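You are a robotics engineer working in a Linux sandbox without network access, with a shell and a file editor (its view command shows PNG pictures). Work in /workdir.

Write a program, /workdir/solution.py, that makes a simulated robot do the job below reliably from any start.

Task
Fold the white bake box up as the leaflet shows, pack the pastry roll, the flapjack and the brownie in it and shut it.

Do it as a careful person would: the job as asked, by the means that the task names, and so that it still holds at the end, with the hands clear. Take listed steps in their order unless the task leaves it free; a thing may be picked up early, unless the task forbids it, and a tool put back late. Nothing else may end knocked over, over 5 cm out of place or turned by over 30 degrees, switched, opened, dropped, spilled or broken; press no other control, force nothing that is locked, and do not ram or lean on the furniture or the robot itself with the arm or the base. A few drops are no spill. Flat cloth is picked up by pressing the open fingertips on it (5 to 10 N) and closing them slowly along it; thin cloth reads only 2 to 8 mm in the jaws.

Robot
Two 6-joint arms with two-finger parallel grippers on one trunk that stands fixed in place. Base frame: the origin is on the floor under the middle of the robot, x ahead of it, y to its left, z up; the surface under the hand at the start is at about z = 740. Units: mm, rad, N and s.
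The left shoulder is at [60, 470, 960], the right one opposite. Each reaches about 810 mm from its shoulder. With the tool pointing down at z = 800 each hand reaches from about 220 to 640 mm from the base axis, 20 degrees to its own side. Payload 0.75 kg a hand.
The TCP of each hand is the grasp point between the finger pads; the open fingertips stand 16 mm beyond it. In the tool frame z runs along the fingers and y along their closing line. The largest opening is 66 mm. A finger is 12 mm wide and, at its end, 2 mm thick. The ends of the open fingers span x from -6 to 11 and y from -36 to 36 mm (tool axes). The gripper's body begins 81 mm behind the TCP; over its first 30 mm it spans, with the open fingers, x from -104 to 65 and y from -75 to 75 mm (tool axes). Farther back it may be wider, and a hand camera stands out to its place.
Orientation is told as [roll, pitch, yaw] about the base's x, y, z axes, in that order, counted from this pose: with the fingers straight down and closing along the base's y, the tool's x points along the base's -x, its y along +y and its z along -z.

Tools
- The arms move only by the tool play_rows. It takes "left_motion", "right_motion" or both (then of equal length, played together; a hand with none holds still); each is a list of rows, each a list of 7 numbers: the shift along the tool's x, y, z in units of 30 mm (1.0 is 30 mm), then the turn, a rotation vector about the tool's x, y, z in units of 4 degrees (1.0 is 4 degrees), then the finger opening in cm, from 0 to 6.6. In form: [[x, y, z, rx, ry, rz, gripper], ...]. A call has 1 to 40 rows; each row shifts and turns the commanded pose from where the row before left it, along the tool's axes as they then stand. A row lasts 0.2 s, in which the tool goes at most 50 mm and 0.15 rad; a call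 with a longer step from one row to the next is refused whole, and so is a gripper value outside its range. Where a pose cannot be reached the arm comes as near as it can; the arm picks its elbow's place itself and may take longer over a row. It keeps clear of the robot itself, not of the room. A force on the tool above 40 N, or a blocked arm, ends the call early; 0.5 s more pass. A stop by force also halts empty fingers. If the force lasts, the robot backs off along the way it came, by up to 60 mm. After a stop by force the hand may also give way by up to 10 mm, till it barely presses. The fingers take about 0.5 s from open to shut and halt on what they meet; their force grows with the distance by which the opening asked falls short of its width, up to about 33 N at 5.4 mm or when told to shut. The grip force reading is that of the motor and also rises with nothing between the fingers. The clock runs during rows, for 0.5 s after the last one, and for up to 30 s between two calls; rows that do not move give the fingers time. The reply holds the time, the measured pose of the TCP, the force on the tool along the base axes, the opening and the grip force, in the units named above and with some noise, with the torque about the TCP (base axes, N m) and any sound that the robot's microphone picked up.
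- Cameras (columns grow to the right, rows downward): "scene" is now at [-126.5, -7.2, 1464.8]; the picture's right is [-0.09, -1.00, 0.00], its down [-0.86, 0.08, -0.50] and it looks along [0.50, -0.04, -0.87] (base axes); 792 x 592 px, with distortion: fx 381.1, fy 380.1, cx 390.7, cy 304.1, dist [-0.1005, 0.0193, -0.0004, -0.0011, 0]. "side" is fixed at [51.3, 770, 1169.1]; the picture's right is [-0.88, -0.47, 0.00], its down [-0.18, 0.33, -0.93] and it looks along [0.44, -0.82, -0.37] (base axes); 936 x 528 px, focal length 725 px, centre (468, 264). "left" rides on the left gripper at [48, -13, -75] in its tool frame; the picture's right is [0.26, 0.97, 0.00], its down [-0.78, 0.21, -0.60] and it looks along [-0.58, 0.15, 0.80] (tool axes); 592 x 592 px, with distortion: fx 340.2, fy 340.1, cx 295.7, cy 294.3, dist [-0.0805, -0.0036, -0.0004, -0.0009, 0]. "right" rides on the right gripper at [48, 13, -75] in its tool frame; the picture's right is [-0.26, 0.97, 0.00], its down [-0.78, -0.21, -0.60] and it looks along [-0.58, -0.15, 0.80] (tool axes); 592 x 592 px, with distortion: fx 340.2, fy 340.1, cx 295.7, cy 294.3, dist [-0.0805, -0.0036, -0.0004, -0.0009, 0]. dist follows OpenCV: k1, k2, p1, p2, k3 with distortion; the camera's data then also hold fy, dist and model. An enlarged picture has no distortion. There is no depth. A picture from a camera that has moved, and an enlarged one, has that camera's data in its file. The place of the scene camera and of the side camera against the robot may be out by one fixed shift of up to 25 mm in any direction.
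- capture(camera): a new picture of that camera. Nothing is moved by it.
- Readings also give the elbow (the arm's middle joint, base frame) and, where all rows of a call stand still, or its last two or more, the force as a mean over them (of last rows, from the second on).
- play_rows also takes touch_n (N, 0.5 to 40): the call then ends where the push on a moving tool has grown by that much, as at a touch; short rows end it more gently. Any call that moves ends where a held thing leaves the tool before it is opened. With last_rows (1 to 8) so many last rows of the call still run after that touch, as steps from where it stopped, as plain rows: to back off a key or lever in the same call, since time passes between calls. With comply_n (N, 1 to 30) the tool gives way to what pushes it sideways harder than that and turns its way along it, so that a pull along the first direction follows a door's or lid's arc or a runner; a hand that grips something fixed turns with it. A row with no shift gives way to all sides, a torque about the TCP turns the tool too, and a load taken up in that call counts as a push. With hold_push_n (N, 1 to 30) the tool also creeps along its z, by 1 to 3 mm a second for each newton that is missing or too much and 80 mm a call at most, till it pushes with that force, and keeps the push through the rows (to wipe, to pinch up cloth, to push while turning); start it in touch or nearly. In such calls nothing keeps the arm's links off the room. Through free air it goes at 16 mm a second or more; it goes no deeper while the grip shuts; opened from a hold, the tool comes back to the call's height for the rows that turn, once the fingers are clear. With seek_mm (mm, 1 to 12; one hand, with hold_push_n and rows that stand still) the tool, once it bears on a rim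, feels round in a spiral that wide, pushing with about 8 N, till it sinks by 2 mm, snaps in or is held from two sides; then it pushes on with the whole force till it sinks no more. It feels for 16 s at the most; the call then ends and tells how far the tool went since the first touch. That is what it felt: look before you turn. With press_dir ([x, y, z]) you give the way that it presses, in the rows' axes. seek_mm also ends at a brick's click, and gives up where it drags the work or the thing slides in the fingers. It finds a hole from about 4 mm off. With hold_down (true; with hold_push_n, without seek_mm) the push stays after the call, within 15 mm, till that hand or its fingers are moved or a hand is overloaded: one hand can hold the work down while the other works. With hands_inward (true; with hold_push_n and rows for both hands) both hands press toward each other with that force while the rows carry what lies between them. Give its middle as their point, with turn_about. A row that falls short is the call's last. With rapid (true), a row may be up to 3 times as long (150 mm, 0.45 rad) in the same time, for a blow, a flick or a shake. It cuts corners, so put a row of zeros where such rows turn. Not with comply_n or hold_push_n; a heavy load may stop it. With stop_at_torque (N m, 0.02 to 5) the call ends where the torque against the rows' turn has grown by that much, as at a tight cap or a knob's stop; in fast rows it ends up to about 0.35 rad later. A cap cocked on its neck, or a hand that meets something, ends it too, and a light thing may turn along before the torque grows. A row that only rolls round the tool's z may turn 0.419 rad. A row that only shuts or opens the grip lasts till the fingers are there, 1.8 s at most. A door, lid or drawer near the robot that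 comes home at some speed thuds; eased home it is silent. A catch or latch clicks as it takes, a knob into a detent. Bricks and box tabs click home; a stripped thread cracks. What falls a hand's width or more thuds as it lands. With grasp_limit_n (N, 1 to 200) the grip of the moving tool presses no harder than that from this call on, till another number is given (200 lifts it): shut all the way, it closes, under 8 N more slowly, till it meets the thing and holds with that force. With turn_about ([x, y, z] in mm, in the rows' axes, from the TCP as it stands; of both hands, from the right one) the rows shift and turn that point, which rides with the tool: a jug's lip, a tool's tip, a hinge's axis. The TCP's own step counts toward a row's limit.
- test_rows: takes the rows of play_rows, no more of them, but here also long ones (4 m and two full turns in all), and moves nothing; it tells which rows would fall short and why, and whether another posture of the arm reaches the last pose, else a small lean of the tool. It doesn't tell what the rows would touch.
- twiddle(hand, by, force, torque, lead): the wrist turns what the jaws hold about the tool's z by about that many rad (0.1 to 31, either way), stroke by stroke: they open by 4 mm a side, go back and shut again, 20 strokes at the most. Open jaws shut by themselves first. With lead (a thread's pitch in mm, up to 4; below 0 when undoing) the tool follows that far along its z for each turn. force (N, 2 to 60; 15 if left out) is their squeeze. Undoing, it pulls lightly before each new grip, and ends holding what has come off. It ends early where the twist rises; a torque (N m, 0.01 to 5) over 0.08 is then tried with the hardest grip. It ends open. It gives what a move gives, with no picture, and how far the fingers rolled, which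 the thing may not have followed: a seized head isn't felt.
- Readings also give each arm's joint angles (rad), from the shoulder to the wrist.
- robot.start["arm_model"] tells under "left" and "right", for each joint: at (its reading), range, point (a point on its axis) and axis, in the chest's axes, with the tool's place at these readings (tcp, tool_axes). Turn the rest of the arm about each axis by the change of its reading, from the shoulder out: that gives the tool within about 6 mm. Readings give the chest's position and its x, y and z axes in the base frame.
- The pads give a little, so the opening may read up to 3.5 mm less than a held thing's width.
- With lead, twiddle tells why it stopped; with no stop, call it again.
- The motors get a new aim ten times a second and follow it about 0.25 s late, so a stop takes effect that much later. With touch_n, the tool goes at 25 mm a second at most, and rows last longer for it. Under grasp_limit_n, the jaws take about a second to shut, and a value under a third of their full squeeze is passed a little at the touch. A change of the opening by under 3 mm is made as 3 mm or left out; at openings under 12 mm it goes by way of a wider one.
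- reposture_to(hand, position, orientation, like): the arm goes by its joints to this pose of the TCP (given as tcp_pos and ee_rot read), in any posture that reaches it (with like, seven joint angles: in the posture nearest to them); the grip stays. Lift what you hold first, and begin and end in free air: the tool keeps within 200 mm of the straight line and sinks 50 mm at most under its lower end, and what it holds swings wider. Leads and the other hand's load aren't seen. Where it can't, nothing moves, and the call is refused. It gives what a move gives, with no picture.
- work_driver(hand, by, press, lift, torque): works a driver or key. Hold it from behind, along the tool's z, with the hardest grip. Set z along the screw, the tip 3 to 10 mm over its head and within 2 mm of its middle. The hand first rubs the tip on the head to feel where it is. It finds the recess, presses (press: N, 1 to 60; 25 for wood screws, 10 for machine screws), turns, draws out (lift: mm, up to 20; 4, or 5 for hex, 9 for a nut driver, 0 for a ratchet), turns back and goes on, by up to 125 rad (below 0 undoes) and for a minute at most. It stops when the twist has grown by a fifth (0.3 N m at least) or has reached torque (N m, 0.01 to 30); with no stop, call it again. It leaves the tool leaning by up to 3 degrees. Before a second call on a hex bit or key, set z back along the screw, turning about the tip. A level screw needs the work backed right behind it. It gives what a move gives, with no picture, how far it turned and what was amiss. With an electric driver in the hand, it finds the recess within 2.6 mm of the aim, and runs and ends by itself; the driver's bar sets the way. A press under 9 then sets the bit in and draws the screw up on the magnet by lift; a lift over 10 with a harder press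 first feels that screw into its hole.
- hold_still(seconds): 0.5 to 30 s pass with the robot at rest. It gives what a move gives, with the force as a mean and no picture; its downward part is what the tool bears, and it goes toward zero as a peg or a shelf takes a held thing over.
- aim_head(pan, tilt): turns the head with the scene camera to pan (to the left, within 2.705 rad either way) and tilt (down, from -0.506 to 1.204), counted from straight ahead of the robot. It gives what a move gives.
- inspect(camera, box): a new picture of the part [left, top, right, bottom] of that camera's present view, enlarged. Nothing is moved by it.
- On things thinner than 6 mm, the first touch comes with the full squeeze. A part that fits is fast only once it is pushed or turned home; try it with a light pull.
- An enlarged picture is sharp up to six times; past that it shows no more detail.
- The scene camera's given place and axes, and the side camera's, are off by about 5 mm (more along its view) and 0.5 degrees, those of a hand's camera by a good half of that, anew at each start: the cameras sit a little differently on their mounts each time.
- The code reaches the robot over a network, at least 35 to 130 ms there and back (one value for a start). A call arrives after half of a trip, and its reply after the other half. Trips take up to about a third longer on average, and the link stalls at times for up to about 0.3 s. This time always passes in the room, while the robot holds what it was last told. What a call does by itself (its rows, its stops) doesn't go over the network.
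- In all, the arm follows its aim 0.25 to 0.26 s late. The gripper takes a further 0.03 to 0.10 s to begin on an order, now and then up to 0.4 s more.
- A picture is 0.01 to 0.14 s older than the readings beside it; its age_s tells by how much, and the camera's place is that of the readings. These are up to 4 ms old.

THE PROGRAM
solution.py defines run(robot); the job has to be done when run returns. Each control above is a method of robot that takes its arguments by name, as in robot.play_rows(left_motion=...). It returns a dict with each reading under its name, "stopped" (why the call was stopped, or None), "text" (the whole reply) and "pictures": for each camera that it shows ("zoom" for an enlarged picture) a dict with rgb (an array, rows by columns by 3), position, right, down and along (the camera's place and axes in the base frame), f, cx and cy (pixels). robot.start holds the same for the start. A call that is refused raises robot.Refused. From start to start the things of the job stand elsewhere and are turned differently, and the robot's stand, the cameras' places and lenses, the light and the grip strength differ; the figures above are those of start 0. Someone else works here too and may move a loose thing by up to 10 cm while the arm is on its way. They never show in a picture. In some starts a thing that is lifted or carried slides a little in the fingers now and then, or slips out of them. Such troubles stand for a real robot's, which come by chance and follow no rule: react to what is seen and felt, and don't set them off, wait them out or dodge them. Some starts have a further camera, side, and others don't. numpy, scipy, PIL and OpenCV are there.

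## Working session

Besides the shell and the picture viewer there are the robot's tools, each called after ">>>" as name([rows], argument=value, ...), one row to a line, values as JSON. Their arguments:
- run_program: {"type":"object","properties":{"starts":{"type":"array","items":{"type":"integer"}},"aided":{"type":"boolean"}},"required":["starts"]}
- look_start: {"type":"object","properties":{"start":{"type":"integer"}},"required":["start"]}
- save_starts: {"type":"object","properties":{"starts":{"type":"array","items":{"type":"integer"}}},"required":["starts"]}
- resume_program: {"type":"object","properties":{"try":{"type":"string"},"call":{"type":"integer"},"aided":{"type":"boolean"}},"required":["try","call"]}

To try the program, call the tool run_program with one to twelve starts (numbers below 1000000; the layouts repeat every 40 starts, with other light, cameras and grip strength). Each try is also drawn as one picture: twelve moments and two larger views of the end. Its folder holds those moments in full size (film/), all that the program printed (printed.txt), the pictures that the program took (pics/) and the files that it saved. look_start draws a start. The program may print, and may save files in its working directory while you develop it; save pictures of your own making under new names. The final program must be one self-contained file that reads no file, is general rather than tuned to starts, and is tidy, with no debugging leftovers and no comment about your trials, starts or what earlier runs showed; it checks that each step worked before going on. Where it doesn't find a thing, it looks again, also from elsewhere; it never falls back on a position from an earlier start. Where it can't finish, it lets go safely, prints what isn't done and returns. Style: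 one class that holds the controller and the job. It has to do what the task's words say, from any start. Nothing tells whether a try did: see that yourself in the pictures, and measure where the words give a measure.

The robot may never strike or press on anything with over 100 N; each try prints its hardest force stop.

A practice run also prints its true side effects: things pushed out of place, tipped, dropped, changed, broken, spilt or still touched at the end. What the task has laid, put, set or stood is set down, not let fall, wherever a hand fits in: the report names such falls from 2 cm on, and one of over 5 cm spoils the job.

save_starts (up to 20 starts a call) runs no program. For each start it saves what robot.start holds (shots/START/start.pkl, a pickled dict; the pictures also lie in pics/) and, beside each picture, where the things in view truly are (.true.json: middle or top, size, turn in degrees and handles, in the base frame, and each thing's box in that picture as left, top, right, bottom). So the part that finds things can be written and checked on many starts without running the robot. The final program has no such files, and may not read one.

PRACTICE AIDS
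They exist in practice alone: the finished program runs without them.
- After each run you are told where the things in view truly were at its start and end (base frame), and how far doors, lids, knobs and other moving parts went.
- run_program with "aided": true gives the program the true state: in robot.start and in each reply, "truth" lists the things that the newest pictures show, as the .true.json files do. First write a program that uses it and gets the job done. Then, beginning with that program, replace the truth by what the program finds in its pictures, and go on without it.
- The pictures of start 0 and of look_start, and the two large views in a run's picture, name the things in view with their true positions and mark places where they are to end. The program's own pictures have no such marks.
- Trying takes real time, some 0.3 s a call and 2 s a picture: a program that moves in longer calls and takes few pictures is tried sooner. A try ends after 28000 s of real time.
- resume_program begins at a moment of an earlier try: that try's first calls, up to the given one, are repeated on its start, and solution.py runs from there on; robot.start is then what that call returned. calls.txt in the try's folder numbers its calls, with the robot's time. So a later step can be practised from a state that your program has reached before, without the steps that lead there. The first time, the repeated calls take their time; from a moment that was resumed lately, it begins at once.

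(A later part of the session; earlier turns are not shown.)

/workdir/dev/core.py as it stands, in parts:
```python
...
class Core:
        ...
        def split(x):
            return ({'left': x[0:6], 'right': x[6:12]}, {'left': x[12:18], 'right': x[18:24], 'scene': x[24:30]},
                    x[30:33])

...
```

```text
done: fold in the right ears
done: fold in the left ears
done: raise the front wall
done: lock the front wall
done: fold the right wing
done: fold the left wing
done: fold the flap
done: raise the back wall
done: pack the pastry roll
done: pack the flapjack
done: pack the brownie
done: shut the lid

start 108: the program ran to its end; ended at 2268 s after 975 calls; force stops 2, the hardest at 40 N; side effects: none; picture: runs/089_start108/film.png
truly, at the start (base frame, mm): white bake box middle [402.0, -119.0, 741.0], turned -179.0 degrees; pastry roll middle [359.0, 366.0, 758.0], turned 64.0 degrees; white bake box inside top [402.0, -121.0, 743.0], turned -179.0 degrees; flapjack middle [424.0, 329.0, 755.0], turned 55.0 degrees; brownie middle [492.0, 290.0, 756.0], turned 68.0 degrees; white bake box front wall middle [400.0, -19.0, 741.0], turned to -0.0 degrees (shut 90.0, open 0.0); white bake box right front ear middle [283.0, -21.0, 741.0], turned to -0.0 degrees (shut 90.0, open 0.0); white bake box wall top middle [400.0, 10.0, 741.0], turned to -0.0 degrees (shut 90.0, open 0.0); white bake box inner wall middle [399.0, 38.0, 741.0], turned to -0.0 degrees (shut 90.0, open 0.0); white bake box right side middle [285.0, -121.0, 741.0], turned to 0.0 degrees (shut 90.0, open 0.0); baking sheet middle [424.0, 329.0, 744.0], turned 60.0 degrees; white bake box left front ear middle [517.0, -17.0, 741.0], turned to -0.0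 degrees (shut 90.0, open 0.0); white bake box back wall middle [403.0, -219.0, 741.0], turned to -0.0 degrees (shut 90.0, open 0.0); white bake box left side middle [519.0, -117.0, 741.0], turned to 0.0 degrees (shut 90.0, open 0.0); white bake box right back ear middle [286.0, -220.0, 741.0], turned to 0.0 degrees (shut 90.0, open 0.0); white bake box left back ear middle [520.0, -216.0, 741.0], turned to 0.0 degrees (shut 90.0, open 0.0)
truly, at the end (base frame, mm): white bake box middle [372.0, -147.0, 741.0], turned -160.0 degrees; pastry roll middle [321.0, -174.0, 757.0], turned -64.0 degrees; white bake box inside top [372.0, -148.0, 743.0], turned -160.0 degrees; flapjack middle [430.0, -134.0, 754.0], turned -75.0 degrees; brownie middle [374.0, -149.0, 755.0], turned 21.0 degrees; orange t-shirt middle [534.0, 604.0, 775.0], its own corners (two of the hem, then the upper outer ends) [[593.0, 629.0, 741.0], [543.0, 581.0, 741.0], [428.0, 615.0, 741.0], [509.0, 643.0, 741.0]], the middle of its top edge [518.0, 625.0, 817.0], 17% lying open; baking sheet middle [424.0, 329.0, 744.0], turned 60.0 degrees; lens cloth middle [487.0, -726.0, 756.0], its own corners [[459.0, -651.0, 741.0], [468.0, -732.0, 741.0], [552.0, -842.0, 741.0], [429.0, -752.0, 741.0]], 24% lying open; white bake box right back ear middle [337.0, -235.0, 767.0], turned to 89.4 degrees (shut 90.0, open 0.0); white bake box back wall middle [397.0, -218.0, 767.0], turned to 87.4 degrees (shut 90.0, open 0.0); white bake box right lid wing middle [292.0, -180.0, 776.0], turned to 92.0 degrees (shut 90.0, open 0.0); white bake box right side middle [285.0, -178.0, 767.0], turned to 89.2 degrees (shut 90.0, open 0.0); white bake box left back ear middle [455.0, -192.0, 767.0], turned to 89.4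 degrees (shut 90.0, open 0.0); white bake box lid middle [374.0, -154.0, 795.0], turned to 90.6 degrees (shut 90.0, open 0.0)
truly, parts that move: white bake box front wall turns from 90 (shut) to 0 (open) degrees: -0 at the start, -1 to 92.1 on the way, 89.4 at the end; white bake box right front ear turns from 90 (shut) to 0 (open) degrees: -0 at the start, -9.5 to 142.6 on the way, 89.6 at the end; white bake box wall top turns from 90 (shut) to 0 (open) degrees: -0 at the start, -0.3 to 94.1 on the way, 90 at the end; white bake box inner wall turns from 90 (shut) to 0 (open) degrees: -0 at the start, -1.2 to 108.9 on the way, 89.2 at the end; white bake box right side turns from 90 (shut) to 0 (open) degrees: 0 at the start, 0 to 140.8 on the way, 89.2 at the end; white bake box left front ear turns from 90 (shut) to 0 (open) degrees: -0 at the start, -8.1 to 139.2 on the way, 89.6 at the end; white bake box back wall turns from 90 (shut) to 0 (open) degrees: -0 at the start, -0.9 to 90.5 on the way, 87.4 at the end; white bake box left side turns from 90 (shut) to 0 (open) degrees: 0 at the start, 0 to 140.1 on the way, 89.2 at the end
done: find the flat box
done: measure the right arm
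done: draw the box near
done: fold up the nearer side
done: turn the box square
done: measure both arms
done: fold up the other side
done: fold in the right ears
done: fold in the left ears
done: raise the front wall
pressing no harder, as stopped in row 2 (right hand): the force on the tool passed its limit at 40 N (the readings are from after the stop); the commanded pose is now the measured one
done: lock the front wall
done: fold the right wing
done: fold the left wing
done: fold the flap
done: raise the back wall
done: pack the pastry roll
done: pack the flapjack
done: pack the brownie
trying again, as stopped in row 11 (left hand): the force on the tool passed its limit at 40 N (the readings are from after the stop); the commanded pose is now the measured one
done: shut the lid

start 109: the program ran to its end; ended at 2454 s after 1057 calls; force stops 0; side effects: bake roll broken; picture: runs/089_start109/film.png
truly, at the start (base frame, mm): white bake box middle [396.0, -161.0, 741.0], turned 157.0 degrees; pastry roll middle [497.0, 113.0, 758.0], turned -112.0 degrees; white bake box inside top [395.0, -163.0, 743.0], turned 157.0 degrees; flapjack middle [430.0, 145.0, 755.0], turned -121.0 degrees; brownie middle [360.0, 179.0, 756.0], turned -108.0 degrees; baking sheet middle [430.0, 145.0, 744.0], turned -116.0 degrees; white bake box right side middle [288.0, -116.0, 741.0], turned to 0.0 degrees (shut 90.0, open 0.0); white bake box right back ear middle [250.0, -208.0, 741.0], turned to 0.0 degrees (shut 90.0, open 0.0); white bake box right front ear middle [326.0, -24.0, 741.0], turned to -0.0 degrees (shut 90.0, open 0.0); white bake box inner wall middle [456.0, -16.0, 741.0], turned to -0.0 degrees (shut 90.0, open 0.0);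 white bake box back wall middle [357.0, -253.0, 741.0], turned to -0.0 degrees (shut 90.0, open 0.0); white bake box front wall middle [434.0, -69.0, 741.0], turned to -0.0 degrees (shut 90.0, open 0.0); white bake box wall top middle [445.0, -42.0, 741.0], turned to -0.0 degrees (shut 90.0, open 0.0); white bake box right lid wing middle [222.0, -303.0, 741.0], turned to 0.0 degrees (shut 90.0, open 0.0); white bake box lid middle [321.0, -341.0, 741.0], turned to 0.0 degrees (shut 90.0, open 0.0); white bake box left side middle [504.0, -206.0, 741.0], turned to 0.0 degrees (shut 90.0, open 0.0)
truly, at the end (base frame, mm): white bake box middle [373.0, -118.0, 741.0], turned -160.0 degrees; pastry roll middle [317.0, -143.0, 750.0], turned -66.0 degrees; white bake box inside top [373.0, -119.0, 743.0], turned -160.0 degrees; flapjack middle [424.0, -109.0, 754.0], turned -74.0 degrees; brownie middle [373.0, -127.0, 755.0], turned -159.0 degrees; orange t-shirt middle [534.0, 454.0, 775.0], its own corners (two of the hem, then the upper outer ends) [[594.0, 479.0, 741.0], [543.0, 431.0, 741.0], [428.0, 465.0, 741.0], [509.0, 493.0, 741.0]], the middle of its top edge [518.0, 475.0, 817.0], 17% lying open; white bake box right back ear middle [337.0, -206.0, 767.0], turned to 89.4 degrees (shut 90.0, open 0.0); lens cloth middle [487.0, -876.0, 756.0], its own corners [[459.0, -801.0, 741.0], [468.0, -882.0, 741.0], [552.0, -992.0, 741.0], [429.0, -902.0, 741.0]], 24% lying open; baking sheet middle [430.0, 145.0, 744.0], turned -116.0 degrees; white bake box back wall middle [398.0, -189.0, 767.0], turned to 86.9 degrees (shut 90.0, open 0.0)
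truly, parts that move: white bake box right side turns from 90 (shut) to 0 (open) degrees: 0 at the start, 0 to 141.2 on the way, 89 at the end; white bake box right back ear turns from 90 (shut) to 0 (open) degrees: 0 at the start, -10.7 to 152.6 on the way, 89.4 at the end; white bake box right front ear turns from 90 (shut) to 0 (open) degrees: -0 at the start, -10.4 to 141.7 on the way, 89.6 at the end; white bake box inner wall turns from 90 (shut) to 0 (open) degrees: -0 at the start, -0 to 110.4 on the way, 92 at the end; white bake box back wall turns from 90 (shut) to 0 (open) degrees: -0 at the start, -0.9 to 90.6 on the way, 86.9 at the end; white bake box front wall turns from 90 (shut) to 0 (open) degrees: -0 at the start, -1.1 to 93.8 on the way, 89.4 at the end; white bake box wall top turns from 90 (shut) to 0 (open) degrees: -0 at the start, -0.5 to 97.7 on the way, 87.1 at the end; white bake box right lid wing turns from 90 (shut) to 0 (open) degrees: 0 at the start, 0 to 156.3 on the way, 98.6 at the end
done: find the flat box
done: measure the right arm
done: draw the box near
done: fold up the nearer side
done: turn the box square
done: measure both arms
done: fold up the other side
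done: fold in the right ears
done: fold in the left ears
done: raise the front wall
done: lock the front wall
done: fold the right wing
done: fold the left wing
done: fold the flap
done: raise the back wall
done: pack the pastry roll
done: pack the flapjack
done: pack the brownie
stopped, as 6 tries did not do it; not done: shut the lid

start 110: the program ran to its end; ended at 2203 s after 970 calls; force stops 0; side effects: none; picture: runs/089_start110/film.png
truly, at the start (base frame, mm): white bake box middle [401.0, -303.0, 741.0], turned 172.0 degrees; pastry roll middle [330.0, 134.0, 758.0], turned 66.0 degrees; white bake box inside top [401.0, -304.0, 743.0], turned 172.0 degrees; flapjack middle [396.0, 99.0, 755.0], turned 57.0 degrees; brownie middle [465.0, 62.0, 756.0], turned 70.0 degrees; white bake box front wall middle [415.0, -204.0, 741.0], turned to -0.0 degrees (shut 90.0, open 0.0); white bake box wall top middle [420.0, -175.0, 741.0], turned to -0.0 degrees (shut 90.0, open 0.0); white bake box inner wall middle [424.0, -147.0, 741.0], turned to -0.0 degrees (shut 90.0, open 0.0); white bake box right front ear middle [300.0, -186.0, 741.0], turned to -0.0 degrees (shut 90.0, open 0.0); baking sheet middle [396.0, 99.0, 744.0], turned 62.0 degrees; white bake box right side middle [285.0, -285.0, 741.0], turned to 0.0 degrees (shut 90.0, open 0.0); white bake box left front ear middle [531.0, -221.0, 741.0], turned to -0.0 degrees (shut 90.0, open 0.0); white bake box left side middle [517.0, -320.0, 741.0], turned to 0.0 degrees (shut 90.0, open 0.0); white bake box back wall middle [386.0, -401.0, 741.0], turned to -0.0 degrees (shut 90.0, open 0.0); white bake box right back ear middle [270.0, -384.0, 741.0], turned to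 0.0 degrees (shut 90.0, open 0.0); box leaflet middle [658.0, -346.0, 873.0], turned -92.0 degrees
truly, at the end (base frame, mm): white bake box middle [369.0, -139.0, 741.0], turned -162.0 degrees; pastry roll middle [312.0, -160.0, 757.0], turned 110.0 degrees; white bake box inside top [369.0, -141.0, 743.0], turned -162.0 degrees; flapjack middle [422.0, -127.0, 754.0], turned 108.0 degrees; brownie middle [370.0, -145.0, 755.0], turned 18.0 degrees; orange t-shirt middle [534.0, 404.0, 775.0], its own corners (two of the hem, then the upper outer ends) [[594.0, 428.0, 741.0], [543.0, 381.0, 741.0], [428.0, 415.0, 741.0], [510.0, 443.0, 741.0]], the middle of its top edge [518.0, 425.0, 817.0], 17% lying open; white bake box right back ear middle [331.0, -227.0, 767.0], turned to 89.4 degrees (shut 90.0, open 0.0); white bake box back wall middle [392.0, -211.0, 767.0], turned to 87.6 degrees (shut 90.0, open 0.0); white bake box right lid wing middle [288.0, -171.0, 772.0], turned to 91.4 degrees (shut 90.0, open 0.0); white bake box right side middle [282.0, -168.0, 767.0], turned to 89.4 degrees (shut 90.0, open 0.0); box leaflet middle [672.0, -348.0, 873.0], turned -95.0 degrees
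truly, parts that move: white bake box front wall turns from 90 (shut) to 0 (open) degrees: -0 at the start, -1.7 to 93.9 on the way, 89.4 at the end; white bake box wall top turns from 90 (shut) to 0 (open) degrees: -0 at the start, -0.5 to 96.8 on the way, 88.9 at the end; white bake box inner wall turns from 90 (shut) to 0 (open) degrees: -0 at the start, -0 to 109.3 on the way, 90.3 at the end; white bake box right front ear turns from 90 (shut) to 0 (open) degrees: -0 at the start, -8 to 140.9 on the way, 89.6 at the end; white bake box right side turns from 90 (shut) to 0 (open) degrees: 0 at the start, 0 to 140.1 on the way, 89.4 at the end; white bake box left front ear turns from 90 (shut) to 0 (open) degrees: -0 at the start, -11.2 to 140.8 on the way, 89.6 at the end; white bake box left side turns from 90 (shut) to 0 (open) degrees: 0 at the start, 0 to 141.6 on the way, 89.4 at the end; white bake box back wall turns from 90 (shut) to 0 (open) degrees: -0 at the start, -0.9 to 90.5 on the way, 87.6 at the end
done: find the flat box
done: measure the right arm
done: draw the box near
done: fold up the nearer side
done: turn the box square
done: measure both arms
done: fold up the other side
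done: fold in the right ears
done: fold in the left ears
done: raise the front wall
done: lock the front wall
done: fold the right wing
done: fold the left wing
done: fold the flap
done: raise the back wall
done: pack the pastry roll
done: pack the flapjack
done: pack the brownie
done: shut the lid

start 111: the program ran to its end; ended at 2185 s after 935 calls; force stops 0; side effects: none; picture: runs/089_start111/film.png
truly, at the start (base frame, mm): white bake box middle [430.0, -189.0, 741.0], turned -172.0 degrees; pastry roll middle [344.0, 283.0, 758.0], turned -15.0 degrees; white bake box inside top [430.0, -190.0, 743.0], turned -172.0 degrees; flapjack middle [320.0, 213.0, 755.0], turned -24.0 degrees; brownie middle [294.0, 139.0, 756.0], turned -11.0 degrees; baking sheet middle [320.0, 213.0, 744.0], turned -19.0 degrees; white bake box right front ear middle [301.0, -105.0, 741.0], turned to -0.0 degrees (shut 90.0, open 0.0); white bake box front wall middle [417.0, -90.0, 741.0], turned to -0.0 degrees (shut 90.0, open 0.0); white bake box wall top middle [413.0, -61.0, 741.0], turned to -0.0 degrees (shut 90.0, open 0.0); white bake box inner wall middle [409.0, -33.0, 741.0], turned to -0.0 degrees (shut 90.0, open 0.0); white bake box right side middle [314.0, -204.0, 741.0], turned to 0.0 degrees (shut 90.0, open 0.0); white bake box left front ear middle [533.0, -74.0, 741.0], turned to -0.0 degrees (shut 90.0, open 0.0); white bake box right back ear middle [327.0, -303.0, 741.0], turned to 0.0 degrees (shut 90.0, open 0.0); white bake box back wall middle [443.0, -288.0, 741.0], turned to -0.0 degrees (shut 90.0, open 0.0); white bake box left side middle [546.0, -173.0, 741.0], turned to 0.0 degrees (shut 90.0, open 0.0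); orange t-shirt middle [534.0, 504.0, 775.0], its own corners (two of the hem, then the upper outer ends) [[593.0, 529.0, 741.0], [543.0, 481.0, 741.0], [428.0, 515.0, 741.0], [509.0, 543.0, 741.0]], the middle of its top edge [518.0, 525.0, 817.0], 17% lying open
truly, at the end (base frame, mm): white bake box middle [359.0, -139.0, 741.0], turned -160.0 degrees; pastry roll middle [302.0, -161.0, 757.0], turned -64.0 degrees; white bake box inside top [360.0, -140.0, 743.0], turned -160.0 degrees; flapjack middle [413.0, -127.0, 754.0], turned -76.0 degrees; brownie middle [363.0, -143.0, 755.0], turned 20.0 degrees; orange t-shirt middle [534.0, 504.0, 775.0], its own corners (two of the hem, then the upper outer ends) [[593.0, 529.0, 741.0], [543.0, 481.0, 741.0], [428.0, 515.0, 741.0], [509.0, 543.0, 741.0]], the middle of its top edge [518.0, 525.0, 817.0], 17% lying open; baking sheet middle [320.0, 213.0, 744.0], turned -19.0 degrees; lens cloth middle [487.0, -826.0, 756.0], its own corners [[459.0, -751.0, 741.0], [468.0, -832.0, 741.0], [552.0, -942.0, 741.0], [429.0, -852.0, 741.0]], 24% lying open; white bake box right back ear middle [324.0, -227.0, 767.0], turned to 89.4 degrees (shut 90.0, open 0.0); white bake box back wall middle [385.0, -209.0, 767.0], turned to 87.4 degrees (shut 90.0, open 0.0); white bake box right lid wing middle [278.0, -172.0, 775.0], turned to 87.8 degrees (shut 90.0, open 0.0); white bake box right side middle [273.0, -170.0, 767.0], turned to 89.2 degrees (shut 90.0, open 0.0)
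truly, parts that move: white bake box right front ear turns from 90 (shut) to 0 (open) degrees: -0 at the start, -8.2 to 141.4 on the way, 89.6 at the end; white bake box front wall turns from 90 (shut) to 0 (open) degrees: -0 at the start, -2 to 94.8 on the way, 89.4 at the end; white bake box wall top turns from 90 (shut) to 0 (open) degrees: -0 at the start, -0.4 to 97.9 on the way, 89.3 at the end; white bake box inner wall turns from 90 (shut) to 0 (open) degrees: -0 at the start, -0 to 108.3 on the way, 89.9 at the end; white bake box right side turns from 90 (shut) to 0 (open) degrees: 0 at the start, 0 to 140.2 on the way, 89.2 at the end; white bake box left front ear turns from 90 (shut) to 0 (open) degrees: -0 at the start, -10.4 to 141.7 on the way, 89.6 at the end; white bake box right back ear turns from 90 (shut) to 0 (open) degrees: 0 at the start, -8.5 to 152.6 on the way, 89.4 at the end; white bake box back wall turns from 90 (shut) to 0 (open) degrees: -0 at the start, -0.7 to 90.5 on the way, 87.4 at the end
done: find the flat box
done: measure the right arm
done: draw the box near
done: fold up the nearer side
done: turn the box square
done: measure both arms
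done: fold up the other side
done: fold in the right ears
done: fold in the left ears
done: raise the front wall
done: lock the front wall
done: fold the right wing
done: fold the left wing
done: fold the flap
done: raise the back wall
done: pack the pastry roll
done: pack the flapjack
done: pack the brownie
done: shut the lid
```

View /workdir/runs/089_start105/film.png

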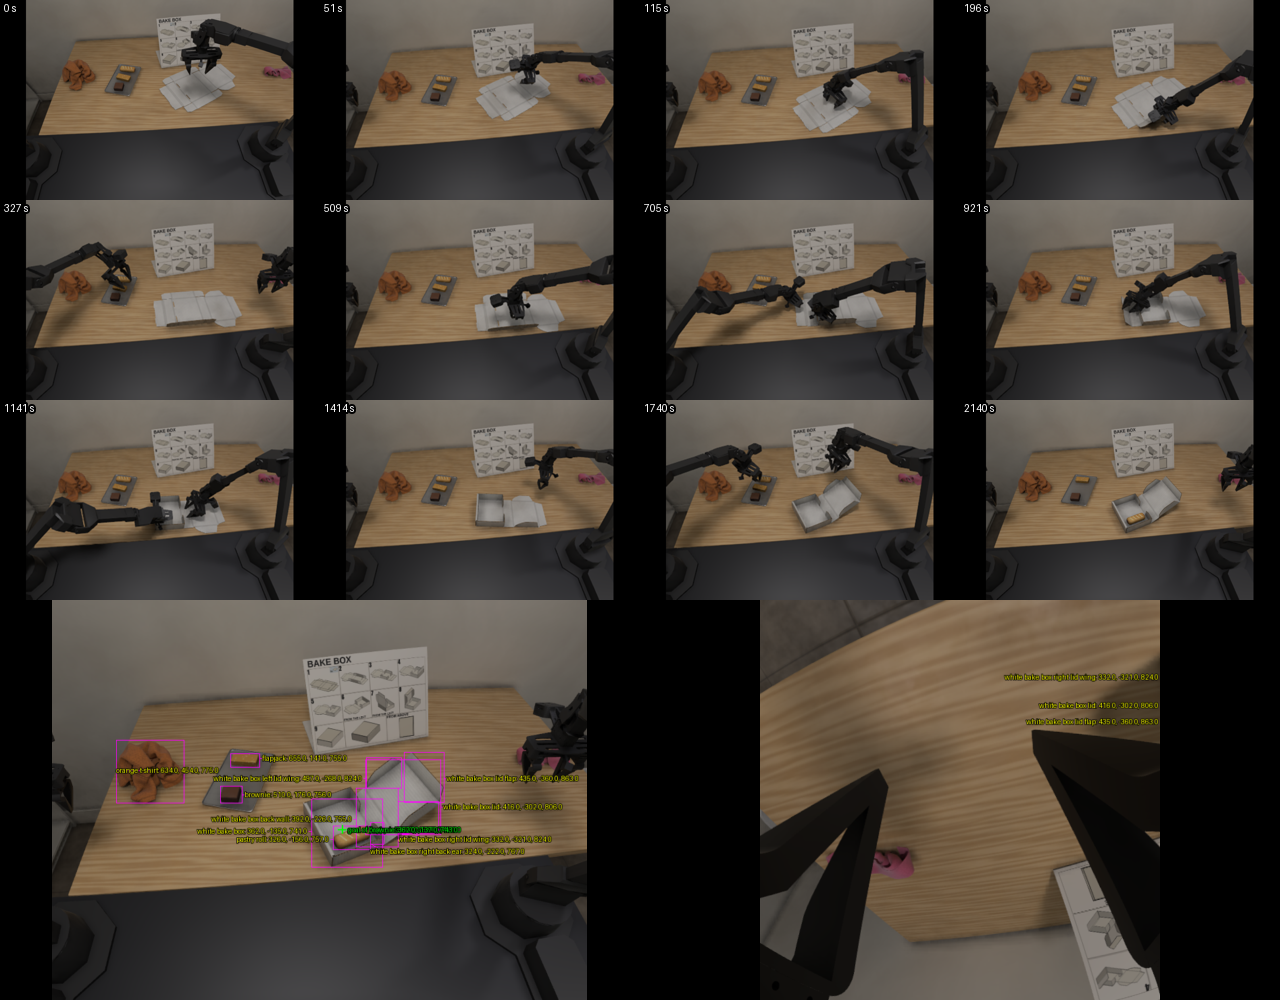

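View /workdir/runs/089_start109/film.png

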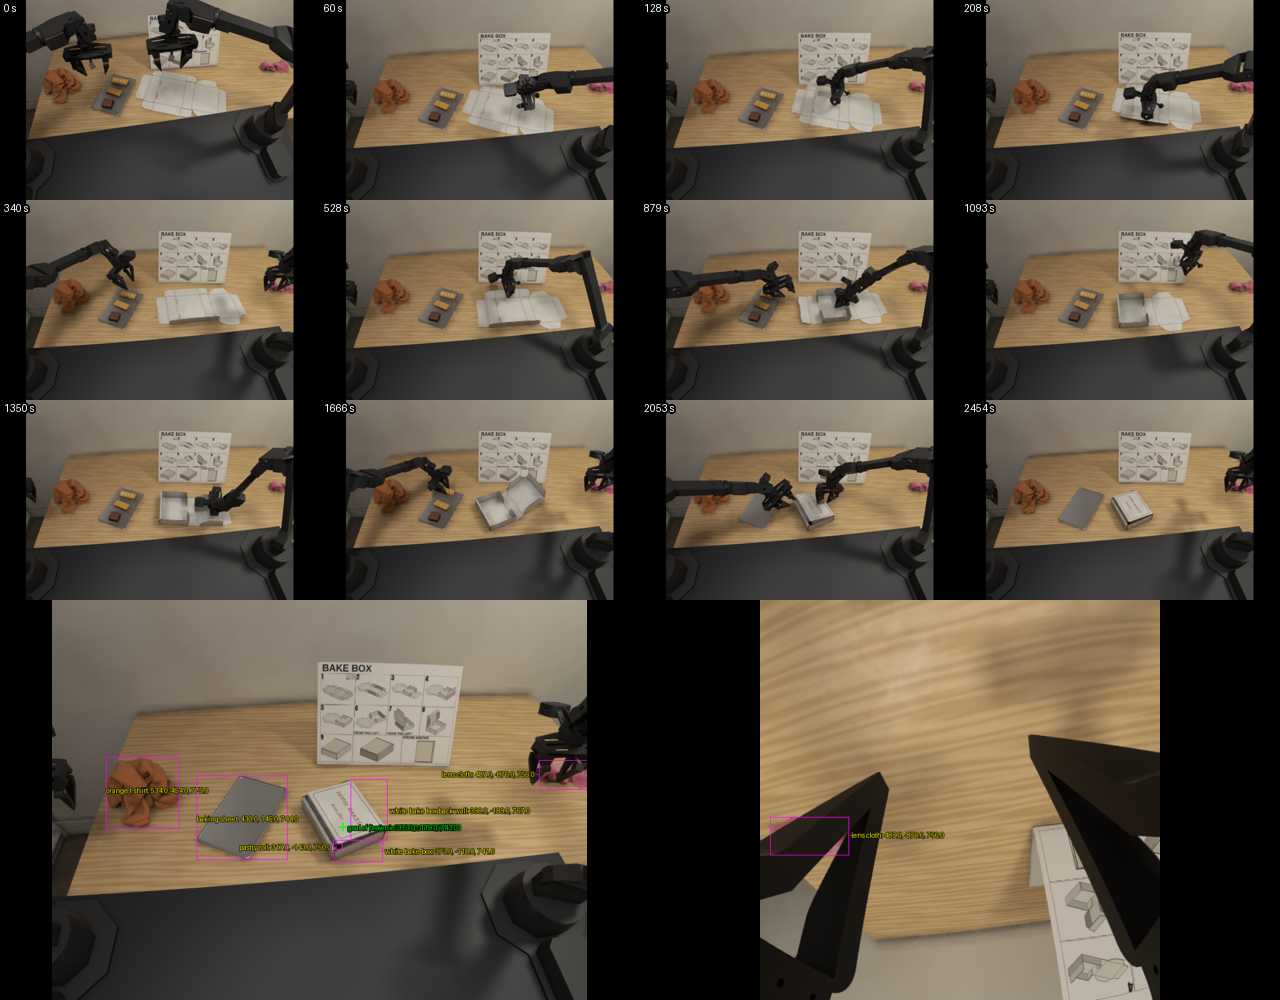

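```bash
cd /workdir; ls runs/089_start105 runs/089_start105/film; ls runs/089_start105/pics | wc -l; sed -n 413,632p src/p3.py
```

```text
runs/089_start105:
calls.txt
film
film.png
pics
printed.txt
solution.py

runs/089_start105/film:
00_0s.png
01_51s.png
02_115s.png
03_196s.png
04_327s.png
05_509s.png
06_705s.png
07_921s.png
08_1141s.png
09_1414s.png
10_1740s.png
11_2140s.png
332
    def raise_back(self):
        """The left hand holds the base while the right takes the far wing and swings back wall and lid up."""
        def pose(back, flip, opening=None):
            point = self.spot('left wing', (108.8, -195, 0), {'back': back})
            return self.pose(point, 90 + flip, back - 40, 90, opening)

        self.place(FOR_PACKING)
        start = self.angle['back']
        flip = self.best_flip(lambda f: [pose(back, f) for back in (start, 40, 74)])
        self.pin((-30, 5, CARD), 32)
        self.look()
        tip, tool, _ = pose(start, flip)
        self.travel(RIGHT, (tip - 80 * tool[:, 2], tool, 30), 90)
        self.move(RIGHT, (tip - 60 * tool[:, 2],), (tip,), speed=70)
        self.squeeze(RIGHT, 0, 10)
        if self.opening(RIGHT) < 0.9:
            raise RuntimeError('the wing is not between the fingers')
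        self.expect('back', 34, 15)
        self.move(RIGHT, *[pose(back, flip) for back in np.linspace(start, 74, 11)], speed=60)
        self.wait(8)
        self.move(RIGHT, *[pose(back, flip) for back in np.linspace(74, 38, 5)], speed=60)
        self.squeeze(RIGHT, 26)
        tip, tool, _ = pose(38, flip)
        self.move(RIGHT, (tip - 90 * tool[:, 2],))
        self.survey('back')

    # ------------------------------------------------------------ packing

    def grasp(self, name):
        """The best pose for the left hand at a bake, and its lean: along the bake, askew only for reach."""
        x, y, yaw = self.bakes[name]
        options = []
        for turn, lean, tilt, skew in itertools.product(range(0, 360, 90 if name == 'brownie' else 180), (30, 38, 45),
                                                        range(-24, 25, 6), range(-30, 31, 10)):
            tool = rz(yaw + turn + skew) @ rx(tilt) @ ry(-lean) @ DOWN
            centre = np.array([x, y, TABLE + 4 + BAKES[name][2] / 2])
            tip = centre + tool[:, 2] * (BAKES[name][2] / 2 - 9 - abs(tilt) / 5) / cos(lean)
            body, q = tip + HAND_CORNERS @ tool.T, self.solve(LEFT, tip, tool)
            if q is not None and q[1] < 1.14 and np.linalg.norm(body[-1] - SHOULDER[LEFT]) < 594:
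                over_deck = (body[:, 0] < 210) & (body[:, 2] < 875)
                cost = lean / 4 + abs(tilt) + 1.5 * abs(skew) + 100 * over_deck.any() + 20 * (abs(q[5]) > 2.6)
                cost += 6 * unit(tool[:2, 2]) @ unit((SHOULDER[LEFT] - tip)[:2]) + 15 * (body[:4, 1].min() < 0)
                options.append((cost, turn, lean, tilt, skew))
        if not options:
            raise RuntimeError(f'the {name} is out of reach')
        _, turn, lean, tilt, skew = min(options)

        def pose(place, tilt=0, lean=lean):
            tool = rz(place[2]) @ rx(tilt) @ ry(-lean) @ DOWN
            centre = np.array([*place[:2], TABLE + 4 + BAKES[name][2] / 2])
            return centre + tool[:, 2] * (BAKES[name][2] / 2 - 9 - abs(tilt) / 5) / cos(lean), tool

        return pose, turn + skew, tilt

    def put(self, name):
        """Takes a bake, with a soft grip, and sets it down in its lane of the box."""
        self.park(RIGHT)
        pose, turn, tilt = self.grasp(name)
        in_box = np.abs(self.local(placed(ZERO, self.bakes[name]))[:2]).max() < 85
        tip, tool = pose(self.bakes[name] + (0, 0, turn), tilt)
        back = -unit(tool[:, 2] * (1, 1, 0))
        self.travel(LEFT, (tip + 25 * back, tool, min(66, BAKES[name][1] + (12 if in_box else 22))), 85)
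        self.move(LEFT, (tip + 25 * back + (60 if in_box else 42) * EZ,))
        self.settle(LEFT)
        place, mark, _ = fit_bake(self.colour_view(LEFT), name, self.bakes[name], 3)
        if mark < 1.3 and not in_box:
            known = self.bakes[name]
            self.find_bakes(name)
            if np.abs(self.bakes[name] - known)[:2].max() > 5:
                return
            self.travel(LEFT, (tip, tool, min(66, BAKES[name][1] + 22)), 85)
        elif not in_box:
            tip = tip + np.clip(place - self.bakes[name], -9, 9) * (0.5, 0.5, 0)
        self.move(LEFT, (tip + 30 * EZ,), (tip,), speed=40)
        self.squeeze(LEFT, 0, 5)
        width = self.opening(LEFT)
        if width < 15:
            self.squeeze(LEFT, 60)
            return self.find_bakes(name)
        self.carrying = True
        self.move(LEFT, (tip + 40 * EZ,), speed=50)
        tip, tool = pose((*self.world((BAKES[name][5], -6, 0))[:2], self.box[2] - 90))
        self.rise(LEFT, 82)
        self.swing(LEFT, tip + 70 * EZ, tool)
        self.move(LEFT, (tip + 32 * EZ,), speed=50)
        self.settle(LEFT)
        if self.opening(LEFT) < 15:
            raise RuntimeError('it has slipped out of the fingers')
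        self.move(LEFT, (tip,), speed=25)
        self.carrying = False
        self.squeeze(LEFT, self.opening(LEFT) + 9)
        self.move(LEFT, (tip + 75 * EZ,), speed=50)

    def spread(self):
        """Opens the fingers between the two long bakes, to make room for the brownie."""
        tip, tool, _ = self.pose((0, -10, 12), -90, 30, 90)
        self.travel(LEFT, (tip, tool, 0), 82)
        self.move(LEFT, (tip + 25 * EZ,), speed=60)
        self.settle(LEFT)
        self.move(LEFT, (tip,), speed=30)
        self.move(LEFT, *[(None, None, opening) for opening in range(4, 57, 4)], grasp_limit_n=6)
        self.move(LEFT, (None, None, 44), (tip + 70 * EZ,), speed=60)

    def packed(self, name, neatly=True):
        """Whether a bake is seen to lie in the box, clear of the lid's wings and flap, and neatly in its lane."""
        self.find_bakes(name)
        x, y, _ = self.local(placed(ZERO, self.bakes[name]))
        lane, askew = BAKES[name][5], abs(wrap(self.bakes[name][2] - self.box[2] - 90, 180))
        inside = abs(x) < 72 and -36 < y < 24
        if not neatly or name == 'brownie':
            return inside and (not neatly or abs(x) < 20)
        return inside and x * np.sign(lane) > 30 and (askew < 10 or abs(x) > 48)

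    def pack(self, name):
        def act():
            self.place(FOR_PACKING, 25)
            if name == 'brownie' and not self.packed(name, False):
                self.spread()
            self.put(name)
            self.survey()

        self.insist(lambda: self.packed(name), act, 6)

    # ------------------------------------------------------------ shutting

    def press(self, pose, force):
        self.move(RIGHT, (*pose, -force * EZ), speed=35)
        if self.lag(RIGHT)[2] > 10:
            raise RuntimeError('the lid does not give way')

    def sweep_lid(self, flip):
        """The right hand swings back wall and lid over, while the left keeps the box from sliding.

        A lid that is creased already is pushed close to its hinge, or its wings would come down on the ears.
        """
        def sweep(back, lid, along, lean, width=0, off=2.5):
            finger = self.spot('lid', (0, -125 - along, -off), {'back': back, 'lid': max(lid, self.angle['lid'])})
            return self.stand(finger - width * np.array([0, cos(lean), sin(lean)]), 90, lean, width, flip)

        back, lid, ahead = self.angle['back'], self.angle['lid'], rz(self.box[2]) @ EY
        if lid < 25:
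            lean = min(70, 150 - back - lid)
            path = [(back, 0, 122, lean), (70, 0, 114, min(lean, 62)), (90, 0, 110, min(lean, 58)), (90, 12, 106, 56),
                    (90, 25, 102, 54), (90, 36, 96, 50), (90, 48, 90, 45), (90, 48, 46, 32)]
        else:
            path = [(back, lid, 16, 48), (max(back, 70), lid + 4, 28, 40), (90, lid + 4, 43, 32), (90, 48, 43, 32)]
        stop, tool, _ = self.pose((0, 77, 40), -90, 48, 90)
        self.travel(LEFT, (stop + 25 * ahead, tool, 40), 90)
        self.move(LEFT, (stop + 12 * ahead,), (stop,), speed=50, grasp_limit_n=200)
        self.settle(LEFT)
        tip, tool, _ = sweep(*path[0], 0, 22)
        self.swing(RIGHT, tip - 60 * ahead + 40 * EZ, tool, 0)
        self.move(RIGHT, (tip,), grasp_limit_n=200)
        self.settle(RIGHT)
        self.doubt.update(dict.fromkeys(('back', 'lid', 'flap'), 25))
        for step in (*path, (90, 48, 43, 32, 65)):
            self.press(sweep(*step), 0)
        self.press(self.stand((0, -90, 40), 90, 42, 64, flip), 0)

    def tuck_flap(self, flip):
        """The right hand backs the rear wall while the left, astride the flap's hinge, takes the flap into the box."""
        def backing(lid):
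            roll = 90 - lid + np.degrees(np.arcsin((1.5 - 1.5 * cos(lid) + 14.5 * sin(lid)) / 62))
            return self.stand((0, -75.5, 38), 90, roll, 62, flip)

        def astride(lid, flap, along=26, off=1.5):
            point = self.spot('flap', (0, -263.2 - along, -off), {'back': 89, 'lid': lid, 'flap': flap})
            tool = rz(self.box[2]) @ rx(35 - lid) @ DOWN
            return self.world(point) - tool[:, 1] * 16.5, tool, 33

        flap, ahead = self.angle['flap'], rz(self.box[2]) @ EY
        self.press(backing(max(50, min(self.angle['lid'], 58))), 0)
        self.press(backing(58), 2)
        lid = np.clip(56.5 - 1.2 * self.lag(RIGHT)[2], 52, 63)
        tip, tool, grip = astride(lid, flap, 31, 16)
        self.move(LEFT, (self.aim(LEFT) + 30 * ahead,), (tip + 70 * ahead + 10 * EZ, tool, grip), (tip,))
        self.settle(LEFT)
        self.move(LEFT, *[astride(lid, *step) for step in np.linspace((flap, 31), (110, 26), 5)], speed=30)
        self.move(LEFT, *[astride(angle, 110) for angle in np.linspace(lid, 77, 4)[1:]], speed=30)
        for angle in (68, 78):
            self.press(backing(angle), 4)
        tip, tool, _ = astride(77, 110)
        self.move(LEFT, (tip - 20 * tool[:, 2], None, 36), (tip - 50 * tool[:, 2],), speed=50)
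        self.press(backing(86), 4)

    def leave_lid(self, flip):
        """Both hands back away before they rise, so that a lid which springs up again cannot hook on them."""
        tip, tool = self.tip_pose(LEFT, self.goal[LEFT])
        self.move(LEFT, (tip - 60 * tool[:, 2],), speed=60)
        x, y, z = self.local(self.aim(RIGHT))
        if abs(x) < 60:
            self.move(RIGHT, (self.world((x, y - 6, z + 10)), None, None, ZERO), speed=20)
            self.move(RIGHT, *[self.pose((0, behind, height), flip, lean, -90)
                               for behind, height, lean in ((-170, 95, 40), (-270, 110, 55)) if behind < y], speed=70)

    def shut_lid(self):
        flip = self.best_flip(lambda f: [self.stand((0, y, z), 90, lean, 0, f)
                                         for y, z, lean in ((-220, 90, 68), (-78, 162, 58), (-50, 50, 15))])
        try:
            self.sweep_lid(flip)
            self.tuck_flap(flip)
        finally:
            self.leave_lid(flip)
        self.measure_lid()

    def measure_lid(self):
        self.choose([dict(back=88, lid=lid, flap=88) for lid in (92, 86, 80, 74)]
                    + [dict(back=back, lid=lid, flap=55) for back in range(34, 67, 8) for lid in range(0, 57, 8)])
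        self.survey('lid', *['flap'] * int(self.angle['back'] < 75))

    def press_lid(self):
        """Presses the tucked lid down level with the rim."""
        flip = self.best_flip(lambda f: [self.pose((0, 50, 54), 90 + f)])
        self.hover(lambda: self.pose((0, 50, 54), 90 + flip, opening=50), height=self.box_height() + 40)
        tip, tool, grip = self.pose((0, 50, 54), 90 + flip, opening=50)
        self.descend(RIGHT, (tip + 25 * EZ, tool, grip))
        self.settle(RIGHT)
        self.move(RIGHT, (tip, None, None, -1 * EZ), speed=20)
        self.wait(10)
        self.expect('lid', 92, 8)
```

```bash
cd /workdir && tail -150 runs/089_start105/calls.txt | cut -c1-130 | awk 'NR%1==0' | head -60; ls runs/089_start105/pics | tail -60 | tr '\n' ' '
```

```text
828 1791.4 s play_rows
829 1793.5 s play_rows
830 1794.6 s play_rows
831 1800.7 s play_rows
832 1802.1 s play_rows
833 1803.0 s play_rows
834 1804.0 s play_rows
835 1804.9 s play_rows
836 1806.9 s play_rows
837 1808.4 s play_rows
838 1810.6 s play_rows
839 1811.5 s play_rows
840 1819.1 s play_rows
841 1826.9 s play_rows
842 1832.7 s play_rows
843 1833.4 s reposture_to
844 1833.5 s inspect
845 1833.7 s inspect
846 1834.2 s inspect
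847 1842.2 s play_rows
848 1849.8 s play_rows
849 1850.7 s play_rows
850 1851.7 s play_rows
851 1852.6 s play_rows
852 1853.6 s play_rows
853 1853.6 s capture
854 1855.2 s play_rows
855 1862.8 s play_rows
856 1870.1 s play_rows
857 1870.9 s reposture_to
858 1871.0 s inspect
859 1871.4 s inspect
860 1871.6 s inspect
861 1879.6 s play_rows
862 1887.2 s play_rows
863 1888.0 s play_rows
864 1888.9 s play_rows
865 1889.9 s play_rows
866 1889.9 s capture
867 1892.1 s play_rows
868 1894.3 s play_rows
869 1896.3 s play_rows
870 1897.1 s reposture_to
871 1897.8 s reposture_to
872 1898.6 s reposture_to
873 1899.6 s play_rows
874 1900.3 s reposture_to
875 1901.3 s play_rows
876 1902.8 s play_rows
877 1910.4 s play_rows
878 1918.0 s play_rows
879 1919.3 s play_rows
880 1920.1 s reposture_to
881 1920.2 s inspect
882 1920.4 s inspect
883 1928.4 s play_rows
884 1936.0 s play_rows
885 1936.8 s play_rows
886 1937.7 s play_rows
887 1937.8 s capture
784_right.json 784_right.png 800_zoom.json 800_zoom.png 801_right.json 801_right.png 819_zoom.json 819_zoom.png 820_right.json 820_right.png 837_zoom.json 837_zoom.png 838_right.json 838_right.png 842_zoom.json 842_zoom.png 843_right.json 843_right.png 853_zoom.json 853_zoom.png 861_zoom.json 861_zoom.png 880_zoom.json 880_zoom.png 881_zoom.json 881_zoom.png 888_left.json 888_left.png 907_zoom.json 907_zoom.png 908_zoom.json 908_zoom.png 909_zoom.json 909_zoom.png 916_left.json 916_left.png 921_zoom.json 921_zoom.png 922_zoom.json 922_zoom.png 923_zoom.json 923_zoom.png 929_left.json 929_left.png 944_zoom.json 944_zoom.png 945_zoom.json 945_zoom.png 951_left.json 951_left.png 970_zoom.json 970_zoom.png 971_zoom.json 971_zoom.png 979_left.json 979_left.png 995_zoom.json 995_zoom.png 996_zoom.json 996_zoom.png 
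```

```bash
cd /workdir && python - <<'E'
import glob,re,cv2,numpy as np
fs=sorted(glob.glob('runs/089_start105/pics/*.png'),key=lambda f:int(re.findall(r'/(\d+)_',f)[-1]))
fs=[f for f in fs if int(re.findall(r'/(\d+)_',f)[-1])>=853]
print([f.split('/')[-1] for f in fs])
ims=[]
for f in fs[:30]:
    im=cv2.imread(f); im=cv2.resize(im,(320,300)); cv2.putText(im,f.split('/')[-1][:-4],(4,18),0,0.6,(0,255,255),2); ims.append(im)
while len(ims)%6: ims.append(np.zeros_like(ims[0]))
cv2.imwrite('pics/m105.png',np.vstack([np.hstack(ims[i:i+6]) for i in range(0,len(ims),6)]))
E
```

```text
['853_zoom.png', '861_zoom.png', '880_zoom.png', '881_zoom.png', '888_left.png', '907_zoom.png', '908_zoom.png', '909_zoom.png', '916_left.png', '921_zoom.png', '922_zoom.png', '923_zoom.png', '929_left.png', '944_zoom.png', '945_zoom.png', '951_left.png', '970_zoom.png', '971_zoom.png', '979_left.png', '995_zoom.png', '996_zoom.png', '1001_left.png', '1016_zoom.png', '1017_zoom.png', '1022_left.png', '1037_zoom.png', '1038_zoom.png']
```

View /workdir/pics/m105.png

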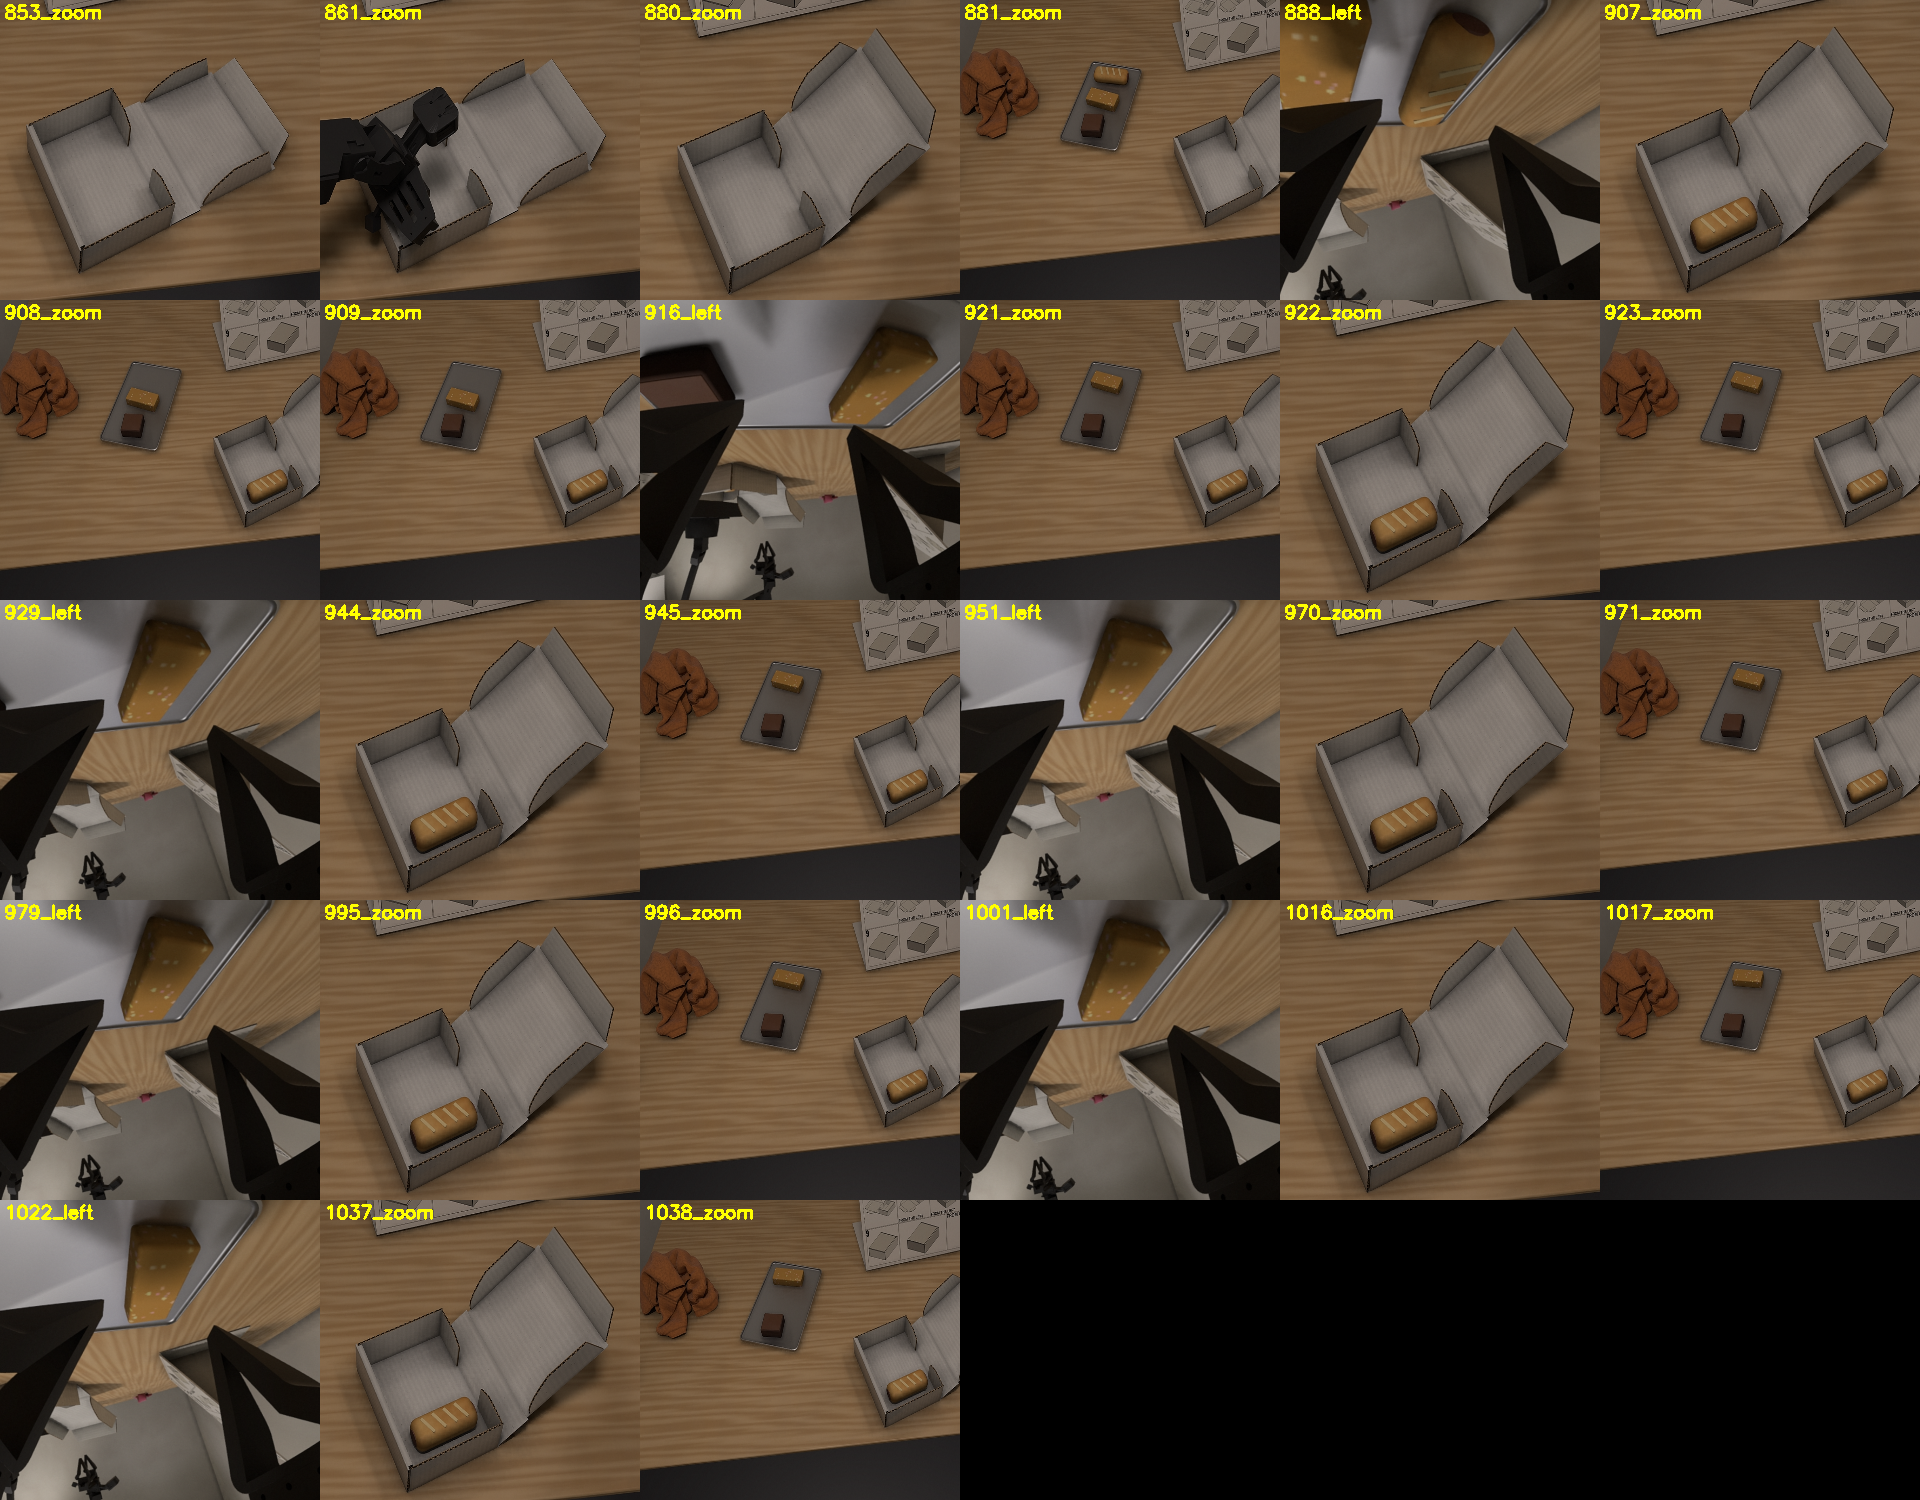

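```bash
cd /workdir && cat > dev/mont.py <<'E'
import glob,re,cv2,numpy as np,sys
run,first=sys.argv[1],int(sys.argv[2]); n=int(sys.argv[3]) if len(sys.argv)>3 else 24; cols=int(sys.argv[4]) if len(sys.argv)>4 else 6
num=lambda f:int(re.findall(r'/(\d+)_',f)[-1])
fs=sorted(glob.glob(f'runs/{run}/pics/*.png'),key=num)
fs=[f for f in fs if num(f)>=first]
print([f.split('/')[-1][:-4] for f in fs])
ims=[]; w=1920//cols
for f in fs[:n]:
    im=cv2.imread(f); im=cv2.resize(im,(w,int(w*0.85)),interpolation=cv2.INTER_AREA); cv2.putText(im,f.split('/')[-1][:-4],(4,18),0,0.6,(0,255,255),2); ims.append(im)
while len(ims)%cols: ims.append(np.zeros_like(ims[0]))
cv2.imwrite('pics/mont.png',np.vstack([np.hstack(ims[i:i+cols]) for i in range(0,len(ims),cols)]))
E
ls runs/089_start109/pics/*.png | sed 's/.*\///; s/.png//' | sort -n | tail -42 | tr '\n' ' '; python dev/mont.py 089_start109 925 16 4
```

```text
684_right 699_zoom 700_right 703_zoom 704_right 717_zoom 718_right 740_zoom 741_right 754_zoom 755_right 759_zoom 760_right 769_zoom 778_zoom 797_zoom 798_zoom 805_left 825_zoom 826_zoom 827_zoom 831_left 851_zoom 852_zoom 853_zoom 854_zoom 869_left 886_zoom 887_zoom 933_zoom 934_zoom 974_zoom 975_zoom 1017_zoom 1018_zoom 1059_zoom 1060_zoom 1101_zoom 1102_zoom 1107_zoom 1108_right 1120_zoom ['933_zoom', '934_zoom', '974_zoom', '975_zoom', '1017_zoom', '1018_zoom', '1059_zoom', '1060_zoom', '1101_zoom', '1102_zoom', '1107_zoom', '1108_right', '1120_zoom']
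```

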